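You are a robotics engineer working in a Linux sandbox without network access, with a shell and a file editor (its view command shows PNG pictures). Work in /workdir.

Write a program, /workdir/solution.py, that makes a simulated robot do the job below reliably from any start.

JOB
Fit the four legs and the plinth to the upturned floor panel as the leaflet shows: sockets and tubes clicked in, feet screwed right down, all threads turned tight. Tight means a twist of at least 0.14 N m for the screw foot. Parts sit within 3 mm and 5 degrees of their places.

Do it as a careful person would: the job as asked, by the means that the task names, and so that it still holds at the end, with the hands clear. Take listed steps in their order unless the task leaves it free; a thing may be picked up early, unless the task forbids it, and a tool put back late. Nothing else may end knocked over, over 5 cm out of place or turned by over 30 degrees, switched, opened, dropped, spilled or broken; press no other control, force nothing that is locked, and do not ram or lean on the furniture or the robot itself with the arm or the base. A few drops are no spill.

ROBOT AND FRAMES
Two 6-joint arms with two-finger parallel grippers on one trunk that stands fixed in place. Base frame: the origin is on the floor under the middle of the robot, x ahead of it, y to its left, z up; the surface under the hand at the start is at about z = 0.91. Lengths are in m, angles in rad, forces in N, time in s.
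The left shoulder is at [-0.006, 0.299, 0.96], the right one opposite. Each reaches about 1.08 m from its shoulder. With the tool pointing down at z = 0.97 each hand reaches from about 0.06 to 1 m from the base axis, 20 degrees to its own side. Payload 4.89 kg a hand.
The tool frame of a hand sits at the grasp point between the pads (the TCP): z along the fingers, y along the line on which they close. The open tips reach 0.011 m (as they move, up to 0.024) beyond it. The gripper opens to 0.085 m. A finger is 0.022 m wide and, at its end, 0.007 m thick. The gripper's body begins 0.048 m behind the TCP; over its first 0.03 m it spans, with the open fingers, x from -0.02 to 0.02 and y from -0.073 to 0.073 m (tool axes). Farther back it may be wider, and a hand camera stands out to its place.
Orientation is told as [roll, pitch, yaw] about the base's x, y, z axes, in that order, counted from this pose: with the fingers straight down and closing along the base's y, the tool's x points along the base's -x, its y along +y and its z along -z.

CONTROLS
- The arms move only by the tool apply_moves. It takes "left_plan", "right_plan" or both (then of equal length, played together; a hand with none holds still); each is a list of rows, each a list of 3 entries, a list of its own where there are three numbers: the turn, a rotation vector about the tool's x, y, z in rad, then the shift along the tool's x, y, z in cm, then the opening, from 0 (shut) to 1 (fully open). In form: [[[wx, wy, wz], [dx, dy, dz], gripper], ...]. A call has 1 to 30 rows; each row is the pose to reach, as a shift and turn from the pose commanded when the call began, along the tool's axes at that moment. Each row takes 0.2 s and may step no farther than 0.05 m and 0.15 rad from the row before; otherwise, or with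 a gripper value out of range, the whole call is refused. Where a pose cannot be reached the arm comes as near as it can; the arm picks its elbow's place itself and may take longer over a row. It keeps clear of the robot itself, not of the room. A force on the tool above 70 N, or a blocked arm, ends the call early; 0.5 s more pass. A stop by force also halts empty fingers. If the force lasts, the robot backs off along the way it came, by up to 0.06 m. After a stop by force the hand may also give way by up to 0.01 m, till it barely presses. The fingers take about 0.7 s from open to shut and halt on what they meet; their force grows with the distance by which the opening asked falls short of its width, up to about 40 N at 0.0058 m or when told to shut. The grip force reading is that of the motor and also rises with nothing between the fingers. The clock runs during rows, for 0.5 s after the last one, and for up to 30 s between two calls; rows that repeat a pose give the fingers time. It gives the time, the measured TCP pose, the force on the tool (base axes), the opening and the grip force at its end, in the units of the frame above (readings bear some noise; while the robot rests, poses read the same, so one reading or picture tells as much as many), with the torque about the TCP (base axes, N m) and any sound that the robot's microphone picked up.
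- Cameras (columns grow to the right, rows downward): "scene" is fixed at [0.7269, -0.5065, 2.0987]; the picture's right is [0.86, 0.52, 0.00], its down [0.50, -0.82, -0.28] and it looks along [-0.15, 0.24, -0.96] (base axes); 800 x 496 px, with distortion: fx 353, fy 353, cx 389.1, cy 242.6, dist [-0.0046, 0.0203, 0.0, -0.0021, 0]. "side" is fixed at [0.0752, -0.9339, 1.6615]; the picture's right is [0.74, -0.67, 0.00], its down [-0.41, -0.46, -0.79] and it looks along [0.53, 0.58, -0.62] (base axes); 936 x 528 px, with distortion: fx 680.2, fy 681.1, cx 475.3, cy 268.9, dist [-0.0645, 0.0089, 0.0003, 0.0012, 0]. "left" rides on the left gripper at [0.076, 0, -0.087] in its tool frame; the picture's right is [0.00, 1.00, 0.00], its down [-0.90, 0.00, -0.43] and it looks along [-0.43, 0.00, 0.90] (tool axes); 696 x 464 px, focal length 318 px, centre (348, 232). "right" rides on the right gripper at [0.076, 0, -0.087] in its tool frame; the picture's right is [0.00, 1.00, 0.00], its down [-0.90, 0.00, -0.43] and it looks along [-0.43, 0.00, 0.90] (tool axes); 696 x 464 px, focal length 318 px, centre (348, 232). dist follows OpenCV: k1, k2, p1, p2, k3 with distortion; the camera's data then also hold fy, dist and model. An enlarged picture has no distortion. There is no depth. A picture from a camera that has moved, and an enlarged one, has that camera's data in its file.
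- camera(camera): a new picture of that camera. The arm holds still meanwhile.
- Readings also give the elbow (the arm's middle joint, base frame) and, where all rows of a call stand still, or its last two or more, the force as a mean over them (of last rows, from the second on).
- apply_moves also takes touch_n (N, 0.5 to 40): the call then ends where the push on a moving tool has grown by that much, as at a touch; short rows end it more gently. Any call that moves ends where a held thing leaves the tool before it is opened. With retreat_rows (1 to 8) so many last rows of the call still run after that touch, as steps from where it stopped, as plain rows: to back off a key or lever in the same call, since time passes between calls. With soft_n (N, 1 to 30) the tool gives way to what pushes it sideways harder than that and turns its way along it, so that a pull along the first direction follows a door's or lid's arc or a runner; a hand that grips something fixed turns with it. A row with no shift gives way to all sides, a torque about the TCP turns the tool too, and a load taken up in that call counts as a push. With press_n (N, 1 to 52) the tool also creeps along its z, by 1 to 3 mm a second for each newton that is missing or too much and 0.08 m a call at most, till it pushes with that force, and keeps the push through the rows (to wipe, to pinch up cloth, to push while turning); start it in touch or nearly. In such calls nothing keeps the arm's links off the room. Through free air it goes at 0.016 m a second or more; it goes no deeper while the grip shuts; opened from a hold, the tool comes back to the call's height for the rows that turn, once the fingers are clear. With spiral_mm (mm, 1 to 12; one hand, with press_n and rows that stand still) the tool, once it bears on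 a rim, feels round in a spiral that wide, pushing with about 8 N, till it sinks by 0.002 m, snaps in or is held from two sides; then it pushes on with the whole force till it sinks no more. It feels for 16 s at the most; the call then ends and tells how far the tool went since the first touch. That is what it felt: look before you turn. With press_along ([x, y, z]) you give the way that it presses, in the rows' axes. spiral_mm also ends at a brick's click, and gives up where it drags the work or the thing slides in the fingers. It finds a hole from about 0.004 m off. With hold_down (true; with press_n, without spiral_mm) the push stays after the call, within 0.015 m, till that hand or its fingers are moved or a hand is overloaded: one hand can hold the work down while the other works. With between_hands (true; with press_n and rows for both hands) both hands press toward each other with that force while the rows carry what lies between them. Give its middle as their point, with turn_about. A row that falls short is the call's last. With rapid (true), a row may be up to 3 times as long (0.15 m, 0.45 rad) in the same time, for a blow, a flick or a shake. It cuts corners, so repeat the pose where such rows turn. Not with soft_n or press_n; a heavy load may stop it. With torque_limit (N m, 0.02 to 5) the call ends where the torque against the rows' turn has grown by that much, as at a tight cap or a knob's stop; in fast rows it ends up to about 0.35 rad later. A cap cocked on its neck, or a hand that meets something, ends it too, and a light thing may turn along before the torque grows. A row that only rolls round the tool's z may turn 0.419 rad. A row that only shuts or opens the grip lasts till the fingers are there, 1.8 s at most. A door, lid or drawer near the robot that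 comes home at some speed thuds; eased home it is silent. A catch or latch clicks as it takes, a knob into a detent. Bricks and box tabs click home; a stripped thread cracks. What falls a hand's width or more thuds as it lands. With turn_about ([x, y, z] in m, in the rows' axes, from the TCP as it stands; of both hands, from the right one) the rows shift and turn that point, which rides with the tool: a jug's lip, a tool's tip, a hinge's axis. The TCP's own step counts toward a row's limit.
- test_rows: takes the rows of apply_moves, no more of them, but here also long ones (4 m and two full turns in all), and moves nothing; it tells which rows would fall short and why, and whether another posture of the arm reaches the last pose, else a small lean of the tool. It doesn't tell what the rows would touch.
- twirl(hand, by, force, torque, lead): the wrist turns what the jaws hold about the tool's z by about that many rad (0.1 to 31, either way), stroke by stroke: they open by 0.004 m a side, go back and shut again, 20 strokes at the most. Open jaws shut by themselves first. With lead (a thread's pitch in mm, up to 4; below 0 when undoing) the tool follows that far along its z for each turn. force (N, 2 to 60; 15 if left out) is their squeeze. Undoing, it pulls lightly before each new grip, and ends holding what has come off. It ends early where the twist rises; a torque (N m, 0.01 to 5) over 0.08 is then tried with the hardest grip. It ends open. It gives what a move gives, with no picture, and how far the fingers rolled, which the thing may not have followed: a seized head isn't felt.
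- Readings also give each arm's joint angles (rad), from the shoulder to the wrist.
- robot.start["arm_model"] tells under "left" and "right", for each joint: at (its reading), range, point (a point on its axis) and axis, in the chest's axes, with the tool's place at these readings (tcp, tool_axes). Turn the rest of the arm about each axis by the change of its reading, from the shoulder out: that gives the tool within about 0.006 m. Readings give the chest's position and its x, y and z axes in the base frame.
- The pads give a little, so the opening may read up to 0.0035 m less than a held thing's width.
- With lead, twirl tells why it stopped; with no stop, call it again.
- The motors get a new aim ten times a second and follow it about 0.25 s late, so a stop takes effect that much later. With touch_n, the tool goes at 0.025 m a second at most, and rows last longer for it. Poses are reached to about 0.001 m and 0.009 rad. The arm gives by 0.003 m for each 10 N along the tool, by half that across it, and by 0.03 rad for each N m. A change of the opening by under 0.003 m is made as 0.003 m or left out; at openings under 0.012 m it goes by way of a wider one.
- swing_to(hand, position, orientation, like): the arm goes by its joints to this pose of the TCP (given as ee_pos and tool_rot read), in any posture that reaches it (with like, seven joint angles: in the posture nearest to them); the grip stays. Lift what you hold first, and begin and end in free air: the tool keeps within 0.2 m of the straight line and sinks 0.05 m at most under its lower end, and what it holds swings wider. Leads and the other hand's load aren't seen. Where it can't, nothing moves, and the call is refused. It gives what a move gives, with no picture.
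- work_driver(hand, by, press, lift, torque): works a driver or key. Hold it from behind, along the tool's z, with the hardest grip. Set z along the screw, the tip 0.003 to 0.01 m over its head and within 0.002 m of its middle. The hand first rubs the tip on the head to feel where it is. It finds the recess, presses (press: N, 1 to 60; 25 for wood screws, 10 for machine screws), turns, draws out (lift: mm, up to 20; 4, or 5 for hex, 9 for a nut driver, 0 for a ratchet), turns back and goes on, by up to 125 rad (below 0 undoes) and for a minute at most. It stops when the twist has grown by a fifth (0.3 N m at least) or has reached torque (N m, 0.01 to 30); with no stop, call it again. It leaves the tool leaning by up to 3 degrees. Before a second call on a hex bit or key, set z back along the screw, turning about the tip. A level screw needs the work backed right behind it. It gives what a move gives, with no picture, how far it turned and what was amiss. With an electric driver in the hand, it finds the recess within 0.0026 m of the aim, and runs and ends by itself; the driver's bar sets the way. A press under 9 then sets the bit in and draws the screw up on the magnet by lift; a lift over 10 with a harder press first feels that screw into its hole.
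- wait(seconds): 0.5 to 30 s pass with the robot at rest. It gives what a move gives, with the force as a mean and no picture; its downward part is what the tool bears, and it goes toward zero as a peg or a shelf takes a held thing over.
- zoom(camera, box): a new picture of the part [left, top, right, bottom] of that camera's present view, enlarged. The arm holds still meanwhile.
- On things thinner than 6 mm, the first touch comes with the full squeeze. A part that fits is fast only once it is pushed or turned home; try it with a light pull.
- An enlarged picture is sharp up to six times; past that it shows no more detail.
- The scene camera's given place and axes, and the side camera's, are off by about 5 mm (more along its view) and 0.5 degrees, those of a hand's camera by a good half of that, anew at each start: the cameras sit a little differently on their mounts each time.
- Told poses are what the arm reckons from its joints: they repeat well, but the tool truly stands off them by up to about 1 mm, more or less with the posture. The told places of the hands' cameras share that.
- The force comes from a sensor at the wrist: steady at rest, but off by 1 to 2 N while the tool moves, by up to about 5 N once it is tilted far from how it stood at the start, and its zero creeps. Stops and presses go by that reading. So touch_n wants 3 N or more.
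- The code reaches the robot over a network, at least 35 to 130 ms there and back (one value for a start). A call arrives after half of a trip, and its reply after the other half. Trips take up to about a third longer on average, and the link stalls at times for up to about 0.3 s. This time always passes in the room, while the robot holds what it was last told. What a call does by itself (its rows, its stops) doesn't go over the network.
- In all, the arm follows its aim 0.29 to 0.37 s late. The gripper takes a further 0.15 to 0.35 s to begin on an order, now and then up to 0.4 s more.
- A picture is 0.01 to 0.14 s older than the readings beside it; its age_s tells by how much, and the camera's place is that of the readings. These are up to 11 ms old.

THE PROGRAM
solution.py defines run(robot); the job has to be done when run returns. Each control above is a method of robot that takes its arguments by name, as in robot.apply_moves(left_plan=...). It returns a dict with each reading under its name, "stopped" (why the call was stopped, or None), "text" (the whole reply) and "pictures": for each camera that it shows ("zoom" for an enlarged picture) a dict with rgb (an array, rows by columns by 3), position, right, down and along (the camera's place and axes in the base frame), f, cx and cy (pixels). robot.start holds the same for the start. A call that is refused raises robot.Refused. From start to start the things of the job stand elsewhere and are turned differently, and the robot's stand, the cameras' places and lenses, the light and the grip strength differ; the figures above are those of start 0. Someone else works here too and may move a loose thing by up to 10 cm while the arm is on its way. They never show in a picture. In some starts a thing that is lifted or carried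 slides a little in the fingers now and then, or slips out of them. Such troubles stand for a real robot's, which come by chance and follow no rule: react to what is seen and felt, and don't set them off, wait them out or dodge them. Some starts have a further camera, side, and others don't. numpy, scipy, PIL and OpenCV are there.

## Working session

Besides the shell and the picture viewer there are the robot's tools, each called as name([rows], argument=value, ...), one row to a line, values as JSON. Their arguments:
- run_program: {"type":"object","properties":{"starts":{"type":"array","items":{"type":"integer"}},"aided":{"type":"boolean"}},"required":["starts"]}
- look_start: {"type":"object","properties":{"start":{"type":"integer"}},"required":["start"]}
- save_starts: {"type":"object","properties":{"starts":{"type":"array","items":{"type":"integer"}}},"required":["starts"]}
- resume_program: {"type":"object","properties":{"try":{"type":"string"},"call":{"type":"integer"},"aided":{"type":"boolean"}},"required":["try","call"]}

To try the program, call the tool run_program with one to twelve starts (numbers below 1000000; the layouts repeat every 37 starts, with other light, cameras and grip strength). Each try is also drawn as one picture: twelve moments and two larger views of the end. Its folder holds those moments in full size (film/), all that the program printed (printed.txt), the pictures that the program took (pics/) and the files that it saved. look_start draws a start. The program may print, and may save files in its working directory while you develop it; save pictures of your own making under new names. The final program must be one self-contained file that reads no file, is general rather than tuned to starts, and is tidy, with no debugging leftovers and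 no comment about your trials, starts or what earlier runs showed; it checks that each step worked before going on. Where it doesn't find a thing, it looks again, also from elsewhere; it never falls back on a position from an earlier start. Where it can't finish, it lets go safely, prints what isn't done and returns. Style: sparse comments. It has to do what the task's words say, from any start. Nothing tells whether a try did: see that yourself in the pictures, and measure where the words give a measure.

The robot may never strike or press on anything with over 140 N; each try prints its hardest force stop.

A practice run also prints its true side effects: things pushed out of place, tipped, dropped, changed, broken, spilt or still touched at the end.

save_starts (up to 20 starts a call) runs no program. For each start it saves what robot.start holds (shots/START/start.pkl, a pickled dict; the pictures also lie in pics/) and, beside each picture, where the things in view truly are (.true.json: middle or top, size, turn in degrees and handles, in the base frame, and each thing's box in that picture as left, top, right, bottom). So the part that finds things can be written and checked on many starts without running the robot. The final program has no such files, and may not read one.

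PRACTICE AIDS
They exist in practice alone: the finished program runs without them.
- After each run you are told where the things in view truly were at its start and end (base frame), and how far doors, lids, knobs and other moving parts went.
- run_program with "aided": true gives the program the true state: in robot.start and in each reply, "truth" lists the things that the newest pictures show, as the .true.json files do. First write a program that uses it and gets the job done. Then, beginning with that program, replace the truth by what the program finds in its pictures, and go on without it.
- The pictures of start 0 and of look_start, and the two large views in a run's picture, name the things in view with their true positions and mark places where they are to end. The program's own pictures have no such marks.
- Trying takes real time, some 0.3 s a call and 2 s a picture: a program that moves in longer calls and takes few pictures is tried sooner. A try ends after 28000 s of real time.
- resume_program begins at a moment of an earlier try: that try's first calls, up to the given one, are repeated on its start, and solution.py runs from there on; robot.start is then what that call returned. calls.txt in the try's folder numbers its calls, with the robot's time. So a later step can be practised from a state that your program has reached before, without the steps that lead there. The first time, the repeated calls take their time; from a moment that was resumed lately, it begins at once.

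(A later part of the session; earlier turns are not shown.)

```bash
cd /workdir && cat src/a_geometry.py src/b_arms.py src/z_job.py
```

```text
"""Fits sockets, tubes, plinth and feet to the upturned floor panel, in the leaflet's order."""
import contextlib
import itertools
from collections import namedtuple
from functools import cached_property

import cv2
import numpy as np
from scipy.spatial.transform import Rotation

EX, EY, EZ = np.eye(3)
rad = np.radians
norm = np.linalg.norm


class Mishap(Exception):
    """A step that did not work and may be tried again."""


# ---------------------------------------------------------------- geometry

def unit(v):
    return v / np.maximum(norm(v, axis=-1, keepdims=True), 1e-12)


def pose(p=(0, 0, 0), R=np.eye(3)):
    p = np.asarray(p, float)
    T = np.zeros(np.broadcast_shapes(p.shape[:-1], R.shape[:-2]) + (4, 4))
    T[..., :3, :3], T[..., :3, 3], T[..., 3, 3] = R, p, 1
    return T


def turn(axis, angle=1.0):
    v = np.asarray(angle, float)[..., None] * axis
    return pose(R=Rotation.from_rotvec(v.reshape(-1, 3)).as_matrix().reshape(v.shape + (3,)))


def along(axis, distance):
    return pose(np.asarray(distance, float)[..., None] * axis)


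def inv(T):
    return np.linalg.inv(T)


def place(T, points):
    return points @ np.swapaxes(T[..., :3, :3], -1, -2) + T[..., None, :3, 3]


def rotvec(T):
    return Rotation.from_matrix(T[..., :3, :3]).as_rotvec()


def axes(z, x):
    y = unit(np.cross(z, x))
    return np.stack(np.broadcast_arrays(np.cross(y, unit(z)), y, unit(z)), -1)


def heading(angle):
    return np.stack([np.cos(angle), np.sin(angle), np.zeros_like(angle)], -1)


def leaning(tilt, azimuth):
    return np.sin(tilt)[..., None] * heading(azimuth) + np.cos(tilt)[..., None] * EZ


def at_height(T, z):
    return along(EZ, z - T[..., 2, 3]) @ T


def grid(*ranges):
    return np.stack(np.meshgrid(*ranges, indexing='ij'), -1).reshape(-1, len(ranges)).astype(float)


def span(half, step):
    n = round(half / step)
    return np.arange(-n, n + 1) * step


class Solid:
    """A box (three half sizes) or an upright cylinder (radius, half height)."""

    def __init__(self, centre, half):
        self.centre, self.half = np.array(centre, float), np.array(half, float)
        if len(half) == 3:
            self.corners = self.centre + grid([-1, 1], [-1, 1], [-1, 1]) * self.half
        else:
            rim = heading(np.arange(32) * np.pi / 16) * half[0] * 1.003
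            self.corners = self.centre + np.r_[rim - half[1] * EZ, rim + half[1] * EZ]

    def distance(self, points):
        x, y, z = (np.abs(points[..., i] - self.centre[i]) for i in range(3))
        sides = [q - h for q, h in zip((x, y, z) if len(self.half) == 3 else (np.sqrt(x * x + y * y), z), self.half)]
        return np.sqrt(sum(np.maximum(q, 0) ** 2 for q in sides)) + np.minimum(np.maximum.reduce(sides), 0)


class Shape:
    """Solids to keep clear of, convex pieces to be seen, and the tone that they are told by."""

    def __init__(self, name, solids, tone='dark', pieces=None, mouths=(), facing=0):
        self.name, self.solids, self.tone, self.facing = name, solids, tone, facing
        self.mouths = [Shape('mouth', [Solid((0, 0, z), (r, 0))], 'hole', facing=1 if z else -1) for r, z in mouths]
        self.pieces = pieces or [s.corners for s in solids]
        self.corners = np.concatenate(self.pieces)
        self.middle = (self.corners.min(0) + self.corners.max(0)) / 2
        self.height = self.corners[:, 2].max()

    def distance(self, points):
        return np.min([s.distance(points) for s in self.solids], 0)

    @cached_property
    def balls(self):
        balls = []
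        for s in self.solids:
            r = min(s.half.min(), 0.008)
            sizes = s.half[[0, 0, 1]] if len(s.half) == 2 else s.half
            points = s.centre + grid(*[np.linspace(r - h, h - r, 1 + int(min(h, 0.1) / 0.008)) for h in sizes])
            points = np.unique(points[s.distance(points) < -0.6 * r].round(5), axis=0)
            balls.append(np.c_[points, np.full(len(points), r)])
        return np.concatenate(balls)


class Body:
    def __init__(self, shape, T):
        self.shape, self.T = shape, T
        self.score = 0

    @property
    def middle(self):
        return place(self.T, self.shape.middle[None])[0]

    def distance(self, points):
        return self.shape.distance(place(inv(self.T), points))


def turned(name, *sections, mouths=()):
    return Shape(name, [Solid((0, 0, (a + b) / 2), (r, (b - a) / 2)) for r, a, b in sections], mouths=mouths)


def clip_pieces(side):
    arc = heading(rad(np.linspace(-130, 130, 14)))
    ring = [np.array([d * r + z * EZ for d in arc[i:i + 2] for r in (0.0172, 0.021) for z in (-0.008, 0.008)])
            for i in range(13)]
    mount = [Solid((0.036, 0, 0), (0.016, 0.006, 0.006)), Solid((0.0525, 0, 0), (0.0015, 0.020, 0.014))]
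    return [piece + side * CLIP_Y * EY + CLIP_Z * EZ for piece in ring + [s.corners for s in mount]]


# Parts have their origin at the end that goes in first. The panel's origin is the middle of its
# top, x towards FRONT. The plinth's lies under the point between its clips, x towards its board.
TABLE_Z, TRAY_Z, PANEL_Z = 0.910, 0.919, 0.937
HOLES = np.array([(x, y, 0) for x in (0.0448, -0.1055) for y in (0.130, -0.130)])
CLIP_Y, CLIP_Z, BOARD_X, BOARD_TOP = 0.130, 0.0705, 0.062, 0.145
SOCKET = turned('socket', (0.0071, 0, 0.012), (0.028, 0.012, 0.017), (0.02075, 0.017, 0.043), mouths=[(0.0161, 0.043)])
TUBE = turned('tube', (0.0155, 0, 0.114), mouths=[(0.012, 0), (0.012, 0.114)])
FOOT = turned('foot', (0.01165, 0, 0.020), (0.01575, 0.020, 0.037), (0.024, 0.037, 0.051))
LEG = turned('leg', (0.028, 0.0015, 0.0065), (0.02075, 0.0065, 0.0325), (0.0155, 0.0325, 0.12))
PARTS = (SOCKET, TUBE, FOOT)
SEAT = {SOCKET: -0.0105, TUBE: 0.006, FOOT: 0.0995}
THREAD, PITCH = 0.0093, 0.003
PANEL = Shape('panel', [Solid((0, 0, -0.009), (0.150, 0.182, 0.009))], 'grey')
BORE = Shape('hole', [Solid((0, 0, 0), (0.0075, 0))], 'hole')
BORES = Shape('holes', [Solid(h, (0.0075, 0)) for h in HOLES], 'hole')
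BOARD = Shape('board', [Solid((BOARD_X, 0, BOARD_TOP / 2), (0.008, 0.2, BOARD_TOP / 2))], 'board')
CLIP = {side: Shape('clip', [Solid((0, side * CLIP_Y, CLIP_Z), (0.0205, 0.008)),
                             Solid((0.036, side * CLIP_Y, CLIP_Z), (0.018, 0.006, 0.006))], pieces=clip_pieces(side))
        for side in (1, -1)}
PLINTH = (BOARD, CLIP[1], CLIP[-1])
TRAY = Shape('tray', [Solid((0, 0, -0.0045), (0.1675, 0.4, 0.0045))]
             + [Solid((x, y, 0.009), (0.025, 0.08, 0.009)) for x in (0.123, -0.098) for y in (0.305, -0.305)]
             + [Solid((0.012, y, 0.011), (0.011, 0.011)) for y in (0.26, 0.35, -0.26, -0.35)], 'wood')
STAND = Shape('stand', [Solid((BOARD_X, 0, -0.005), (0.04, 0.2, 0.005)), Solid((BOARD_X, 0, 0.01), (0.035, 0.08, 0.012))], 'wood')
LEAFLET = Shape('leaflet', [Solid((0.01, 0, 0.145), (0.02, 0.22, 0.155))], 'grey')
SHELF = Body(Shape('shelf', [Solid((0, 0, 0), (0.2, 0.6, 0.05))], 'wood'), pose((0, 0, 0.80)))
UNSEEN = Body(Shape('unseen', [Solid((0, 0, 0), (0.5, 1, 0.08))]), pose((0.85, 0, 0.99)))


def upright(T):
    """The plinth's pose when it is swung upright about its clips."""
    return pose((T @ along(EZ, CLIP_Z))[:3, 3] - CLIP_Z * EZ, axes(EZ, np.cross(T[:3, 1], EZ)))


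# ---------------------------------------------------------------- arms

SHOULDER = np.array([0.06, -0.42, 0.96])
UPPER_ARM, FOREARM, WRIST_SIDE, WRIST_OUT, WRIST_TO_TCP = 0.425, 0.392, 0.134, 0.1, 0.242
JOINT_LOW = np.array([-1.4, -1.0, 0.14, -1.0, 0.25, -3.02])
JOINT_HIGH = np.array([1.6, 1.9, 2.75, 4.6, 2.85, 3.02])
FULL_GAP = 0.085
PADDING = np.array([1, 1, 1, 1.25])


def tip_reach(gap):
    return np.interp(gap, [0.02, 0.041, 0.049, 0.061, 0.072, 0.085], [0.0245, 0.023, 0.022, 0.019, 0.016, 0.011])


def finger_balls(gap, side):
    tip, inner = tip_reach(gap), gap / 2
    pad = [(inner + 0.002, tip - d, 0.002) for d in (0.002, 0.010, 0.019, 0.028, 0.036)]
    back = [(inner + 0.005, tip - 0.002, 0.002)] + [(inner + 0.0115, tip - d, 0.002) for d in (0.008, 0.020, 0.032)]
    links = np.linspace((inner + 0.022, tip - 0.050, 0.010), (inner / 2 + 0.041, -0.072, 0.011), 3)
    return np.array([(x, side * y, z, r) for y, z, r in pad + back for x in (-0.009, 0, 0.009)]
                    + [(x, side * y, z, r) for y, z, r in links for x in (-0.009, 0.009)])


def hand_balls(gap):
    palm = [(x, y, -0.061, 0.013) for x in (-0.009, 0.009) for y in (-0.03, -0.01, 0.01, 0.03)]
    palm += [(x, side * (gap / 2 + y), z, 0.006) for x in (-0.013, 0, 0.013) for side in (1, -1) for y, z in ((0.004, -0.034), (0, -0.044))]
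    body = [(0, 0, -0.112, 0.041)] + [(0, 0, -z, 0.046) for z in (0.145, 0.18, 0.21, 0.245, 0.27)]
    camera = [(0.082, y, -0.096, 0.028) for y in (-0.008, 0.008)] + [(0.055, 0, -0.12, 0.022)]
    box = [(-0.046, y, z, 0.011) for y in (-0.009, 0.009) for z in (-0.087, -0.112)]
    return np.r_[finger_balls(gap, 1), finger_balls(gap, -1), palm + body + camera + box]


class Arm:
    def __init__(self, name, reading):
        self.name, self.side = name, 1 if name == 'left' else -1
        self.mirror = np.array([1, -self.side, 1])
        self.shoulder = SHOULDER * self.mirror
        self.opening, self.load, self.width, self.lens = FULL_GAP, [], 0, np.zeros(6)
        self.read(reading)

    def read(self, reading):
        R = Rotation.from_euler('xyz', reading[self.name + '_tool_rot']).as_matrix() * [-1, 1, -1]
        self.T = pose(reading[self.name + '_ee_pos'], R)
        self.gap = reading[self.name + '_finger_gap']
        self.force = np.array(reading[self.name + '_wrist_force'])
        self.torque = np.array(reading[self.name + '_wrist_torque'])

    def solve(self, T):
        """The joint angles for tool poses, and whether these are within reach."""
        x, z, p = (T[..., :3, i] * self.mirror for i in (0, 2, 3))
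        wrist = p - WRIST_TO_TCP * z - SHOULDER
        far = np.maximum(np.hypot(wrist[..., 0], wrist[..., 1]), WRIST_SIDE)
        pan = np.arctan2(wrist[..., 1], wrist[..., 0]) - np.arcsin(WRIST_SIDE / far)
        ahead = heading(pan)
        pitch = np.arctan2(-(z * ahead).sum(-1), -z[..., 2])
        out = np.cos(pitch)[..., None] * ahead - np.sin(pitch)[..., None] * EZ
        wrist = wrist - WRIST_OUT * out
        u, v = (wrist * ahead).sum(-1), wrist[..., 2]
        elbow = np.arccos(np.clip((u * u + v * v - UPPER_ARM ** 2 - FOREARM ** 2) / (2 * UPPER_ARM * FOREARM), -1, 1))
        lift = np.arctan2(u, v) - np.arctan2(FOREARM * np.sin(elbow), UPPER_ARM + FOREARM * np.cos(elbow))
        swing = np.arccos(np.clip((z * np.cross(EZ, ahead)).sum(-1), -1, 1))
        roll = np.arctan2(-(np.cross(z, out) * x).sum(-1), -(out * x).sum(-1))
        q = np.stack([pan, lift, elbow, lift + elbow - pitch, swing, roll], -1)
        return q, ((q > JOINT_LOW) & (q < JOINT_HIGH)).all(-1)

    def forward(self, q):
        """The tool poses for joint angles, and balls that fill the arm's links."""
        pan, lift, elbow, bend, swing, roll = np.moveaxis(q, -1, 0)
        across, pitch = heading(pan + np.pi / 2), lift + elbow - bend
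        joint = SHOULDER + UPPER_ARM * leaning(lift, pan)
        end = joint + FOREARM * leaning(lift + elbow, pan)
        out = leaning(pitch + np.pi / 2, pan)
        wrist = end + WRIST_SIDE * across + WRIST_OUT * out
        z = np.cos(swing)[..., None] * across - np.sin(swing)[..., None] * leaning(pitch, pan)
        x = -np.cos(roll)[..., None] * out - np.sin(roll)[..., None] * np.cross(z, out)
        links = [(SHOULDER + 0.138 * across, joint + 0.138 * across, 0.068, 6), (joint, joint, 0.075, 1),
                 (joint, end, 0.052, 9), (end - 0.015 * across, end + 0.09 * across, 0.05, 4),
                 (wrist - 0.125 * out, wrist - 0.04 * out, 0.05, 3)]
        balls = [np.concatenate([(a + t * (b - a)) * self.mirror, np.full(pan.shape + (1,), r)], -1)
                 for a, b, r, n in links for t in np.linspace(0, 1, n)]
        return pose((wrist + WRIST_TO_TCP * z) * self.mirror, axes(z * self.mirror, x * self.mirror)), np.stack(balls, -2)

    def balls(self, T, gap, load=()):
        local = np.concatenate([hand_balls(gap)] + [np.c_[place(b.T, b.shape.balls[:, :3]), b.shape.balls[:, 3]] for b in load])
        hand = np.concatenate([place(T, local[:, :3]), np.broadcast_to(local[:, 3:], T.shape[:-2] + (len(local), 1))], -1)
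        return hand, self.forward(self.solve(T)[0])[1]

    def bulk(self, T=None):
        return np.concatenate(self.balls(self.T if T is None else T, self.gap, self.load))

    def clearance(self, T, gap, bodies, bulk=None, load=()):
        """The least distance to the bodies, the table and the other arm's bulk; -1 out of reach."""
        shape, T = T.shape[:-2], T.reshape(-1, 4, 4)
        result = np.full(len(T), -1.0)
        within = np.flatnonzero(self.solve(T)[1])
        for part in np.array_split(within, 1 + len(within) // 400) if len(within) else ():
            hand, links = self.balls(T[part], gap, load)
            balls = np.concatenate([hand, links], 1)
            low, high = (balls[..., :3] - balls[..., 3:]).min(0) - 0.03, (balls[..., :3] + balls[..., 3:]).max(0) + 0.03
            least = np.where(balls[..., 0] > 0.3, balls[..., 2] - TABLE_Z - balls[..., 3], 1).min(1)
            least = np.minimum(least, ball_gap(hand[:, hand[0, :, 3] > 0.02], links[:, :15]))
            for body in bodies:
                corners = place(body.T, body.shape.corners)
                near = balls[:, ((high > corners.min(0)) & (low < corners.max(0))).all(1)]
                if near.size:
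                    least = np.minimum(least, (body.distance(near[..., :3]) - near[..., 3]).min(1))
            if bulk is not None:
                near = ((high[:, None] + 0.04 > bulk[:, :3] - bulk[:, 3:]) & (low[:, None] - 0.04 < bulk[:, :3] + bulk[:, 3:])).all(2)
                if near.any():
                    least = np.minimum(least, ball_gap(balls[:, near.any(1)] * PADDING, bulk[None, near.any(0)] * PADDING) - 0.005)
            result[part] = np.minimum(least, 0.03)
        return result.reshape(shape)

    def trace(self, waypoints):
        """Rows for a way that is straight in the joints between the waypoints."""
        q = self.solve(np.array(waypoints))[0]
        fine = np.concatenate([np.linspace(a, b, 60) for a, b in zip(q, q[1:])])
        T = self.forward(fine)[0]
        steps = inv(T[:-1]) @ T[1:]
        rows = np.r_[0, np.cumsum(np.maximum(norm(steps[:, :3, 3], axis=1) / 0.046, norm(rotvec(steps), axis=1) / 0.135))]
        marks = np.linspace(0, rows[-1], 2 * max(1, int(np.ceil(rows[-1]))) + 1)
        return self.forward(np.stack([np.interp(marks, rows, joint) for joint in fine.T], -1))[0]

    def raised(self, T, height):
        """The pose that much higher, drawn towards the shoulder as far as the reach asks."""
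        inward = unit((self.shoulder - T[:3, 3]) * [1, 1, 0])
        options = along(inward, np.arange(0, 0.3, 0.015)) @ along(EZ, height) @ T
        return options[self.solve(options)[1].argmax()]

    def is_at(self, T):
        miss = inv(T) @ self.T
        return norm(miss[:3, 3]) < 0.008 and norm(rotvec(miss)) < 0.04

    @property
    def holds(self):
        return abs(self.gap - self.width) < 0.004

    @property
    def rest(self):
        return pose((0.36, 0.56 * self.side, 1.26), axes(-EZ, -EX))


def ball_gap(a, b):
    pa, pb = a[..., :3], b[..., :3]
    square = (pa * pa).sum(-1)[..., None] + (pb * pb).sum(-1)[..., None, :] - 2 * pa @ np.swapaxes(pb, -1, -2)
    return (np.sqrt(np.maximum(square, 0)) - a[..., 3:] - b[..., None, :, 3]).min((-1, -2))


def blend(a, b, count):
    change, t = inv(a) @ b, np.linspace(0, 1, count + 1)[1:]
    return a @ along(change[:3, 3], t) @ turn(rotvec(change), t)


def line(a, b, step=0.04, angle=0.13):
    change = inv(a) @ b
    return blend(a, b, int(np.ceil(max(norm(change[:3, 3]) / step, norm(rotvec(change)) / angle, 1))))

# ---------------------------------------------------------------- the job

class Job(Carrier):

    def recover(self):
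        """Gets the hands free and away from the work after a mishap."""
        for arm in self.arms:
            if arm.load and not arm.holds:
                arm.load = []
                self.disturbed.append(arm.T[:3, 3])
            if not arm.load and arm.opening == 0:
                self.grip(arm.gap + 0.014, arm)
        for arm in self.arms:
            if arm.T[2, 3] < 1.15:
                self.move(arm, along(EZ, 0.05) @ arm.T if arm.load else arm.T @ along(EZ, -0.04), 0.01, touch_n=15)

    def persist(self, step, done, mishaps):
        for _ in range(4 * mishaps):
            if done():
                return
            try:
                step()
            except Mishap as mishap:
                print(f'Trying again: {mishap}.')
                self.recover()
                mishaps -= 1
                if not mishaps:
                    break
        if not done():
            raise Mishap('too many tries')

    def advance(self, shape):
        for arm in self.arms:
            if arm.load:
                return self.lay_down(arm)
        standing = [hole for hole in self.fitted[shape] if (shape, hole) not in self.secured]
        if not standing:
            self.fit_next(shape)
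        elif shape is FOOT:
            self.screw_down(standing[0])
        elif self.press_home(shape, standing[0]):
            self.secured.add((shape, standing[0]))

    def fit_all(self, shape):
        self.persist(lambda: self.advance(shape), lambda: all((shape, h) in self.secured for h in range(len(HOLES))), 10)

    def finish(self):
        """Lays down what is held, takes the hands away and tells what is not done."""
        for arm in self.arms:
            with contextlib.suppress(Mishap):
                if arm.load:
                    self.lay_down(arm)
            with contextlib.suppress(Mishap):
                self.clear_away(arm)
        undone = [f'{shape.name} {hole + 1}' for shape in PARTS for hole in range(len(HOLES)) if (shape, hole) not in self.secured]
        undone += [] if self.plinth_fitted else ['plinth']
        print('Not done: ' + ', '.join(undone) + '.' if undone else 'All parts are fitted.')


def run(robot):
    job = Job(robot)
    try:
        job.persist(job.take_stock, lambda: job.panel is not None and not job.shifted, 3)
        job.fit_all(SOCKET)
        job.fit_all(TUBE)
        job.persist(job.advance_plinth, lambda: job.plinth_fitted, 6)
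        job.fit_all(FOOT)
    except Mishap as mishap:
        print(f'Giving up: {mishap}.')
    job.finish()
```

```bash
cd /workdir && cat src/d_cell.py src/e_survey.py
```

```text
# ---------------------------------------------------------------- moving and looking

class Cell:
    """The robot and what is known of its surroundings."""

    def __init__(self, robot):
        self.robot = robot
        self.arms = [Arm(name, robot.start) for name in ('left', 'right')]
        self.fixed_cameras = [name for name in ('scene', 'side') if name in robot.start['pictures']]
        self.furniture = {SHELF.shape: SHELF}
        self.panel = self.plinth = None
        self.loose, self.disturbed, self.tried = [], [], []
        self.fitted = {shape: set() for shape in PARTS}
        self.secured = set()
        self.plinth_fitted = self.shifted = False
        self.sounds = ''

    def other(self, arm):
        return self.arms[arm is self.arms[0]]

    def seat(self, shape, hole):
        return self.panel @ pose(HOLES[hole] + SEAT[shape] * EZ)

    def legs(self, skip=()):
        return [Body(shape, self.seat(shape, hole)) for shape in PARTS for hole in self.fitted[shape]
                if (shape, hole) not in skip]

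    def plinth_seat(self):
        return self.panel @ along(EX, HOLES[0, 0])

    def plinth_bodies(self):
        T = self.plinth_seat() if self.plinth_fitted else self.plinth
        return [] if T is None else [Body(shape, T) for shape in PLINTH]

    def bodies(self, skip=()):
        if self.panel is None:
            return [SHELF, UNSEEN]
        known = list(self.furniture.values()) + [Body(PANEL, self.panel)] + self.legs(skip) + self.loose + self.plinth_bodies()
        return [b for b in known if b not in skip and b.shape not in skip]

    def play(self, plans, **options):
        """Runs tool poses for one or both arms; tells why they were stopped, if they were."""
        done, count = 0, len(next(iter(plans.values())))
        while done < count:
            changes = {arm: inv(arm.T) @ np.asarray(poses[done:done + 30]) for arm, poses in plans.items()}
            angles = np.max([norm(rotvec(c), axis=1) for c in changes.values()], 0)
            rows = max(1, np.argmax(np.r_[angles > 2.7, True]))
            arguments = {arm.name + '_plan': [[rotvec(T).tolist(), (100 * T[:3, 3]).tolist(), min(arm.opening / FULL_GAP, 1)]
                                              for T in c[:rows]] for arm, c in changes.items()}
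            try:
                reply = self.robot.apply_moves(**arguments, **options)
            except self.robot.Refused as refusal:
                raise Mishap(f'a move was refused: {refusal}')
            self.note(reply)
            if reply['stopped']:
                return reply['stopped']
            done += rows
        return None

    def note(self, reply):
        for arm in self.arms:
            arm.read(reply)
        self.sounds += ' '.join(text for text in reply['text'].splitlines() if 'heard' in text)

    def move(self, arm, T, step=0.04, **options):
        return self.play({arm: line(arm.T, T, step)}, **options)

    def reach(self, goals, force):
        """Moves hands straight to their goals, ready to stop at a touch; tells whether they got there."""
        for _ in range(2):
            count = max(len(line(arm.T, T, 0.01)) for arm, T in goals.items())
            self.play({arm: blend(arm.T, T, count) for arm, T in goals.items()}, touch_n=force)
            if all(norm((T - arm.T)[:3, 3]) < 0.004 for arm, T in goals.items()):
                return True
            log('short', *[1e3 * (T - arm.T)[:3, 3] for arm, T in goals.items()])
        return False

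    def grip(self, opening, *arms):
        for arm in arms:
            arm.opening = float(opening)
        self.play({arm: [arm.T] for arm in arms})

    def route(self, arm, goal, skip=()):
        bodies, bulk = self.bodies(skip), self.other(arm).bulk()
        gap = arm.gap if arm.load else max(arm.gap, arm.opening)

        def room(T):
            return arm.clearance(T, gap, bodies, bulk, arm.load)

        ends = np.array([arm.T, goal])
        margins = np.minimum(room(ends) - 0.002, 0.02)
        if margins[1] < -0.5:
            return None
        heights = (0, 0.05, 0.11, 0.18, 0.26)
        ways = [[arm.T] + [arm.raised(T, h) for T, h in zip(ends, pair) if h] + [goal]
                for pair in sorted(itertools.product(heights, heights), key=sum)]
        ways += [[arm.T, arm.raised(arm.T, h), pose((x, y * arm.side, 1.28), arm.rest[:3, :3]), arm.raised(goal, h), goal]
                 for h in (0.06, 0.15) for x, y in ((0.5, 0.3), (0.5, 0.05), (0.36, 0.56))]
        for wanted in (0.02, 0.008):
            for way in ways:
                T = arm.trace(way)
                away = norm(T[:, None, :3, 3] - ends[:, :3, 3], axis=2)
                if (room(T[1:]) >= np.minimum((margins + 0.15 * away).min(1), wanted)[1:]).all():
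                    return T[2::2]
        return None

    def travel(self, arm, goal, skip=()):
        for _ in range(4):
            rows = self.route(arm, goal, skip)
            if rows is None and self.clear_away(self.other(arm)):
                rows = self.route(arm, goal, skip)
            stopped = rows is not None and self.play({arm: rows})
            if stopped:
                raise Mishap(f'the {arm.name} hand was stopped on its way: {stopped}')
            if arm.is_at(goal):
                return
            if not self.make_way(arm):
                break
        raise Mishap(f'no free way for the {arm.name} hand')

    def make_way(self, arm):
        """Moves a hemmed-in hand a little in the direction that frees it most."""
        shifts = unit(grid([0, -1, 1], [0, -1, 1], [0, 1]))
        T = pose(shifts * np.array([0.015, 0.03, 0.06])[:, None, None]) @ arm.T
        room = arm.clearance(T, arm.gap, self.bodies(), self.other(arm).bulk(), arm.load)
        best = np.where(room.min(0) > room[0, 0] - 0.002, room.sum(0), -9).argmax()
        log('make way', shifts[best], 1e3 * room[:, best], 1e3 * room[0, 0])
        return best > 0 and not self.move(arm, T[-1, best], 0.02)

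    def clear_away(self, arm):
        if arm.load or norm(arm.T[:3, 3] - arm.rest[:3, 3]) < 0.02:
            return False
        for _ in range(3):
            rows = self.route(arm, arm.rest)
            if rows is not None and not self.play({arm: rows}) and norm(arm.T[:3, 3] - arm.rest[:3, 3]) < 0.02:
                return True
            if not self.make_way(arm):
                break
        return False

    def picture(self, arm):
        return Picture(self.robot.camera(camera=arm.name)['pictures'][arm.name], arm, self.other(arm))

    def overview(self):
        return [Picture(self.robot.camera(camera=name)['pictures'][name]) for name in self.fixed_cameras]

    def look(self, arm, target, offset, across=None, pitch=0.2):
        """A picture of the target from about that offset, its long side best along across."""
        inward = unit((arm.shoulder - target) * [1, 1, 0])
        g = grid(np.arange(0, 0.36, 0.03), [0, 0.04, 0.09, -0.04], np.arange(24) * np.pi / 12)
        eyes = target + offset + g[:, :1] * inward + g[:, 1:2] * EZ
        cameras = pose(eyes, axes(target - eyes, heading(g[:, 2]))) @ turn(EX, -pitch)
        tools = cameras @ inv(CAMERA)
        q, within = arm.solve(tools)
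        cost = 12 * (g[:, 0] + np.abs(g[:, 1])) + 0.25 * np.abs(q - arm.solve(arm.T)[0]).max(1) + 2 * (1 + tools[:, 2, 2])
        if across is not None:
            cost += 2 * (1 - np.abs(cameras[:, :3, 0] @ across))
        order = [i for i in np.argsort(cost) if within[i]]
        other = self.other(arm)
        room = arm.clearance(tools[order], max(arm.gap, arm.opening), self.bodies(), other.bulk(None if other.load else other.rest), arm.load)
        if not (room > 0.02).any():
            return None
        self.travel(arm, tools[order[np.argmax(room > 0.02)]])
        return self.picture(arm)

    def views(self, arm, target, offsets, **options):
        pictures = [self.look(arm, target, np.array(offset), **options) for offset in offsets]
        return [p for p in pictures if p]

    def watch(self, arm, points, side_on, hiding):
        """Two pictures from different sides of points that lie at the other hand."""
        target, other = points.mean(0), self.other(arm)
        g = grid(np.arange(24) * np.pi / 12, rad([42, 58]), [0.19, 0.26])
        eyes = target + g[:, 2:] * leaning(g[:, 1], g[:, 0])
        rays = (points + np.linspace(0.03, 0.9, 22)[:, None, None, None] * (eyes[:, None] - points)).reshape(-1, 3)
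        hand = other.balls(other.T, other.gap)[0]
        hand = hand[hand[:, 3] > 0.005]
        blocked = (norm(rays[:, None] - hand[:, :3], axis=2) < hand[:, 3] + 0.004).any(1)
        for body in hiding:
            blocked |= body.distance(rays) < 0.002
        hidden = blocked.reshape(22, len(eyes), -1).any(0).mean(1)
        i, roll = (grid(range(len(eyes)), np.arange(18) * np.pi / 9)).T
        i = i.astype(int)
        tools = pose(eyes[i], axes(target - eyes[i], heading(roll))) @ turn(EX, -0.2) @ inv(CAMERA)
        q, within = arm.solve(tools)
        cost = 5 * hidden[i] + 8 * g[i, 2] + 1 + tools[:, 2, 2] + np.where(within, 0, np.inf)
        cost[within] += np.where(arm.clearance(tools[within], max(arm.gap, arm.opening), self.bodies(), other.bulk()) > 0.018, 0, np.inf)
        bearing, pictures = heading(g[i, 0]), []
        liking = 2 * (1 - np.abs(bearing @ side_on))
        for _ in range(6):
            total = cost + liking + 0.3 * np.abs(q - arm.solve(arm.T)[0]).max(1)
            best = total.argmin()
            if total[best] == np.inf or len(pictures) == 2:
                break
            cost[i == i[best]] = np.inf
            if self.route(arm, tools[best]) is not None:
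                self.travel(arm, tools[best])
                pictures.append(self.picture(arm))
                liking = 3 * (bearing @ bearing[best]) ** 2
        self.clear_away(arm)
        return pictures

    def locate_panel(self):
        """Finds the panel and calibrates the hand cameras on it."""
        for arm in self.arms:
            self.clear_away(arm)
        middle = pose((0.68, 0, PANEL_Z))
        overview = self.overview()
        for attempt in range(3):
            pictures = self.views(self.arms[attempt % 2], middle[:3, 3], [(-0.2, 0, 0.45)], across=EY) if attempt else overview[:1]
            panel, score = find_panel(pictures, middle, 0.3, np.pi / 2)
            if score < 0.4:
                continue
            pictures = []
            for arm in self.arms:
                self.clear_away(self.other(arm))
                for azimuth, back, height in ((0, 0.2, 0.24), (0, 0.06, 0.30), (1.4, 0.08, 0.26), (-1.4, 0.08, 0.26)):
                    ahead = heading(azimuth * arm.side)
                    pictures += self.views(arm, panel[:3, 3] - 0.03 * EX, [height * EZ - back * ahead], across=np.cross(EZ, ahead), pitch=0.1)
            panel, _ = find_panel(pictures, panel, 0.03, 0.1)
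            panel = max((panel, panel @ turn(EZ, np.pi)), key=lambda T: blue_bar(pictures, T))
            panel, agreement = calibrate(pictures, panel)
            if agreement > 0.5:
                self.panel = panel
                self.furniture[LEAFLET] = Body(LEAFLET, find_leaflet(overview, panel))
                return
        raise Mishap('the panel was not found')


# ---------------------------------------------------------------- keeping track of things

class Surveyor(Cell):
    """Finds the things of the job and follows them when they move."""

    def arm_for(self, point):
        return self.arms[int(point[1] < 0)]

    def scenery(self, *skip):
        """All known bodies as they hide things in a picture, with what the hands hold."""
        held = [Body(b.shape, arm.T @ b.T) for arm in self.arms for b in arm.load if b not in skip]
        return self.bodies(skip + (SHELF,)) + held

    def ground_views(self, centre):
        arm = self.arm_for(centre)
        self.clear_away(self.other(arm))
        offsets = [(-0.17, 0, 0.33), (0, 0.15 * arm.side, 0.33), (0.12, 0, 0.33), (0, -0.17 * arm.side, 0.33)]
        return self.views(arm, centre * [1, 1, 0] + PANEL_Z * EZ, offsets, across=EX)

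    def plinth_views(self, arm, centre):
        self.clear_away(self.other(arm))
        return self.views(arm, centre, [(-0.28, 0.1 * arm.side, 0.28), (-0.05, 0.22 * arm.side, 0.3)])

    def take_stock(self):
        self.locate_panel()
        self.furniture[TRAY], self.shifted = UNSEEN, True
        self.survey()

    def survey(self):
        """Finds the tray, the plinth and the loose parts round the panel."""
        middle, sides, plinth_views = self.panel[:3, 3], [], []
        for arm in self.arms:
            sides.append(self.ground_views(middle + 0.35 * arm.side * EY))
            plinth_views += [] if self.plinth_fitted else self.plinth_views(arm, middle + [0.27, 0.04, 0.05])
        self.furniture[TRAY] = Body(TRAY, find_tray(sides[0] + sides[1], self.panel))
        if not self.plinth_fitted and self.spot_plinth(plinth_views, middle + 0.3 * EX, 0.22):
            self.furniture.setdefault(STAND, Body(STAND, self.plinth))
        for arm, pictures in zip(self.arms, sides):
            self.list_parts(pictures, middle + 0.38 * arm.side * EY)
        self.shifted = False

    def spot_plinth(self, pictures, centre, reach):
        others, agreement = self.scenery(*PLINTH), 0
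        if self.plinth is not None:
            plinth, agreement = fit_plinth(pictures, upright(self.plinth), others)
        if agreement < 0.4:
            on_panel = Body(PANEL, self.panel).distance(np.array([(*centre[:2], PANEL_Z)]))[0] < 0.001
            plinth, agreement = find_plinth(pictures, centre, (PANEL_Z,) if on_panel else (TRAY_Z, TABLE_Z), reach, others)
        log('plinth', agreement, plinth[:3, 3], np.degrees(rotvec(plinth)), plinth=plinth)
        if agreement > 0.35:
            self.plinth = plinth
        return agreement > 0.35

    def list_parts(self, pictures, centre, half=(0.28, 0.21)):
        self.loose = [b for b in self.loose if (np.abs(b.middle - centre)[:2] > half).any()]
        for score, part in find_parts(pictures, centre, half, self.scenery()) if len(pictures) > 1 else ():
            if score > 0.7:
                part.score = score
                self.loose.append(part)
        ranked = sorted(self.loose, key=lambda b: -b.score)
        self.loose = [b for shape in PARTS for b in [b for b in ranked if b.shape is shape][:self.lacking(shape)]]
        log('listed', centre, found=[(b.shape.name, round(b.score, 2)) for b in self.loose])

    def lacking(self, shape):
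        return len(HOLES) - len(self.fitted[shape]) - sum(b.shape is shape for arm in self.arms for b in arm.load)

    def look_over(self, centre, half=(0.2, 0.2)):
        self.list_parts(self.ground_views(centre), centre, half)

    def update_stock(self, shape):
        """Looks again where something went amiss, and all over the table if no such part is known."""
        if self.disturbed:
            self.refind_panel()
        if self.shifted:
            self.survey()
        while self.disturbed:
            self.look_over(self.disturbed.pop())
        for x, y in ((0, 0.36), (0, -0.36), (0, 0), (0.3, 0.36), (0.3, -0.36), (0.3, 0), (0, -0.7)):
            if any(b.shape is shape for b in self.loose):
                return
            self.look_over(self.panel[:3, 3] + [x, y, 0], (0.28, 0.21))
        if not any(b.shape is shape for b in self.loose):
            raise Mishap(f'no {shape.name} was found')

    def doubt(self, part, why):
        self.disturbed.append(part.middle)
        return Mishap(f'a {part.shape.name} {why}')

    def inspect(self, arm, part):
        """Measures a loose part from nearby."""
        pictures = self.views(arm, part.middle, [(-0.1, 0, 0.18), (0, -0.11 * arm.side, 0.18)])
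        others = self.scenery(part)
        seen, agreement = fit_part(pictures, part, others)
        if part.shape is TUBE:
            ringed, clear = by_rings(pictures, seen, others)
            if clear > 0.03:
                seen, agreement = fit_part(pictures, ringed, others, (0.003, 0.002, 0.002))
        log('inspect', part.shape.name, agreement, 1e3 * (seen.middle - part.middle), body=seen)
        if agreement < 0.45:
            raise self.doubt(part, 'is no longer where it was')
        part.T = seen.T
        return pictures

    def follow_panel(self, pictures, *guesses):
        reaches = (0.014, 0.01) * bool(guesses) + (0.008, 0.005, 0.003, 0.002)
        panel, agreement = max((fit(pictures, [PANEL, BORES], T, (0.006, 0.006, 0, 0, 0, 0.02), self.scenery(PANEL, TRAY), reaches)
                                for T in (self.panel, *guesses)), key=lambda f: f[1])
        log('panel', agreement, 1e3 * (panel - self.panel)[:2, 3])
        if agreement > 0.45:
            self.panel = panel
        return agreement > 0.45

    def follow_leg(self, pictures, hole):
        """Shifts the panel to where the top of that leg is seen; gives how much too high this is, or None."""
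        self.follow_panel(pictures)
        stack = [shape for shape in PARTS if hole in self.fitted[shape]]
        shape, T = (stack[-1], self.seat(stack[-1], hole)) if stack else (BORE, self.panel @ pose(HOLES[hole]))
        others = self.scenery(PANEL, TRAY, *[(s, hole) for s in stack])
        seen, agreement = max((fit(pictures, [shape], along(EZ, height) @ T, (0.005, 0.005, 0.003 if shape is FOOT else 0.0007, 0, 0, 0),
                                   others, (0.008, 0.005, 0.003, 0.002, 0.0015))
                               for height in ((0, THREAD / 2, THREAD) if shape is FOOT else (0,))), key=lambda f: f[1])
        log('target', agreement, 1e3 * (seen - T)[:3, 3])
        if agreement < 0.35:
            return None
        self.panel = pose((seen - T)[:3, 3] * [1, 1, 0]) @ self.panel
        return (seen - T)[2, 3]

    def check_leg(self, hole):
        """Looks at a leg from two sides; gives the arm nearest to it and how much too high its top is."""
        for _ in range(2):
            top = self.seat(FOOT if hole in self.fitted[TUBE] else TUBE, hole)[:3, 3]
            arm = self.arm_for(top)
            self.clear_away(self.other(arm))
            height = self.follow_leg(self.views(arm, top + 0.02 * EZ, [(-0.16, 0, 0.16), (-0.02, 0.16 * arm.side, 0.16)]), hole)
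            if height is not None:
                return arm, height
            self.refind_panel()
        raise Mishap('a leg is not as it should be')

    def refind_panel(self):
        middle = self.panel[:3, 3]
        arm = next((a for a in (self.arm_for(middle), *self.arms) if not a.load), self.arms[0])
        self.clear_away(self.other(arm))
        pictures = self.views(arm, middle, [(-0.15, 0, 0.42), (0, 0.12 * arm.side, 0.40)], across=EY)
        before = self.panel
        if not self.follow_panel(pictures, find_panel(pictures, before, 0.12, 0.6)[0]):
            raise Mishap('the panel is not where it was')
        self.shifted |= norm(self.panel[:2, 3] - before[:2, 3]) > 0.01
```

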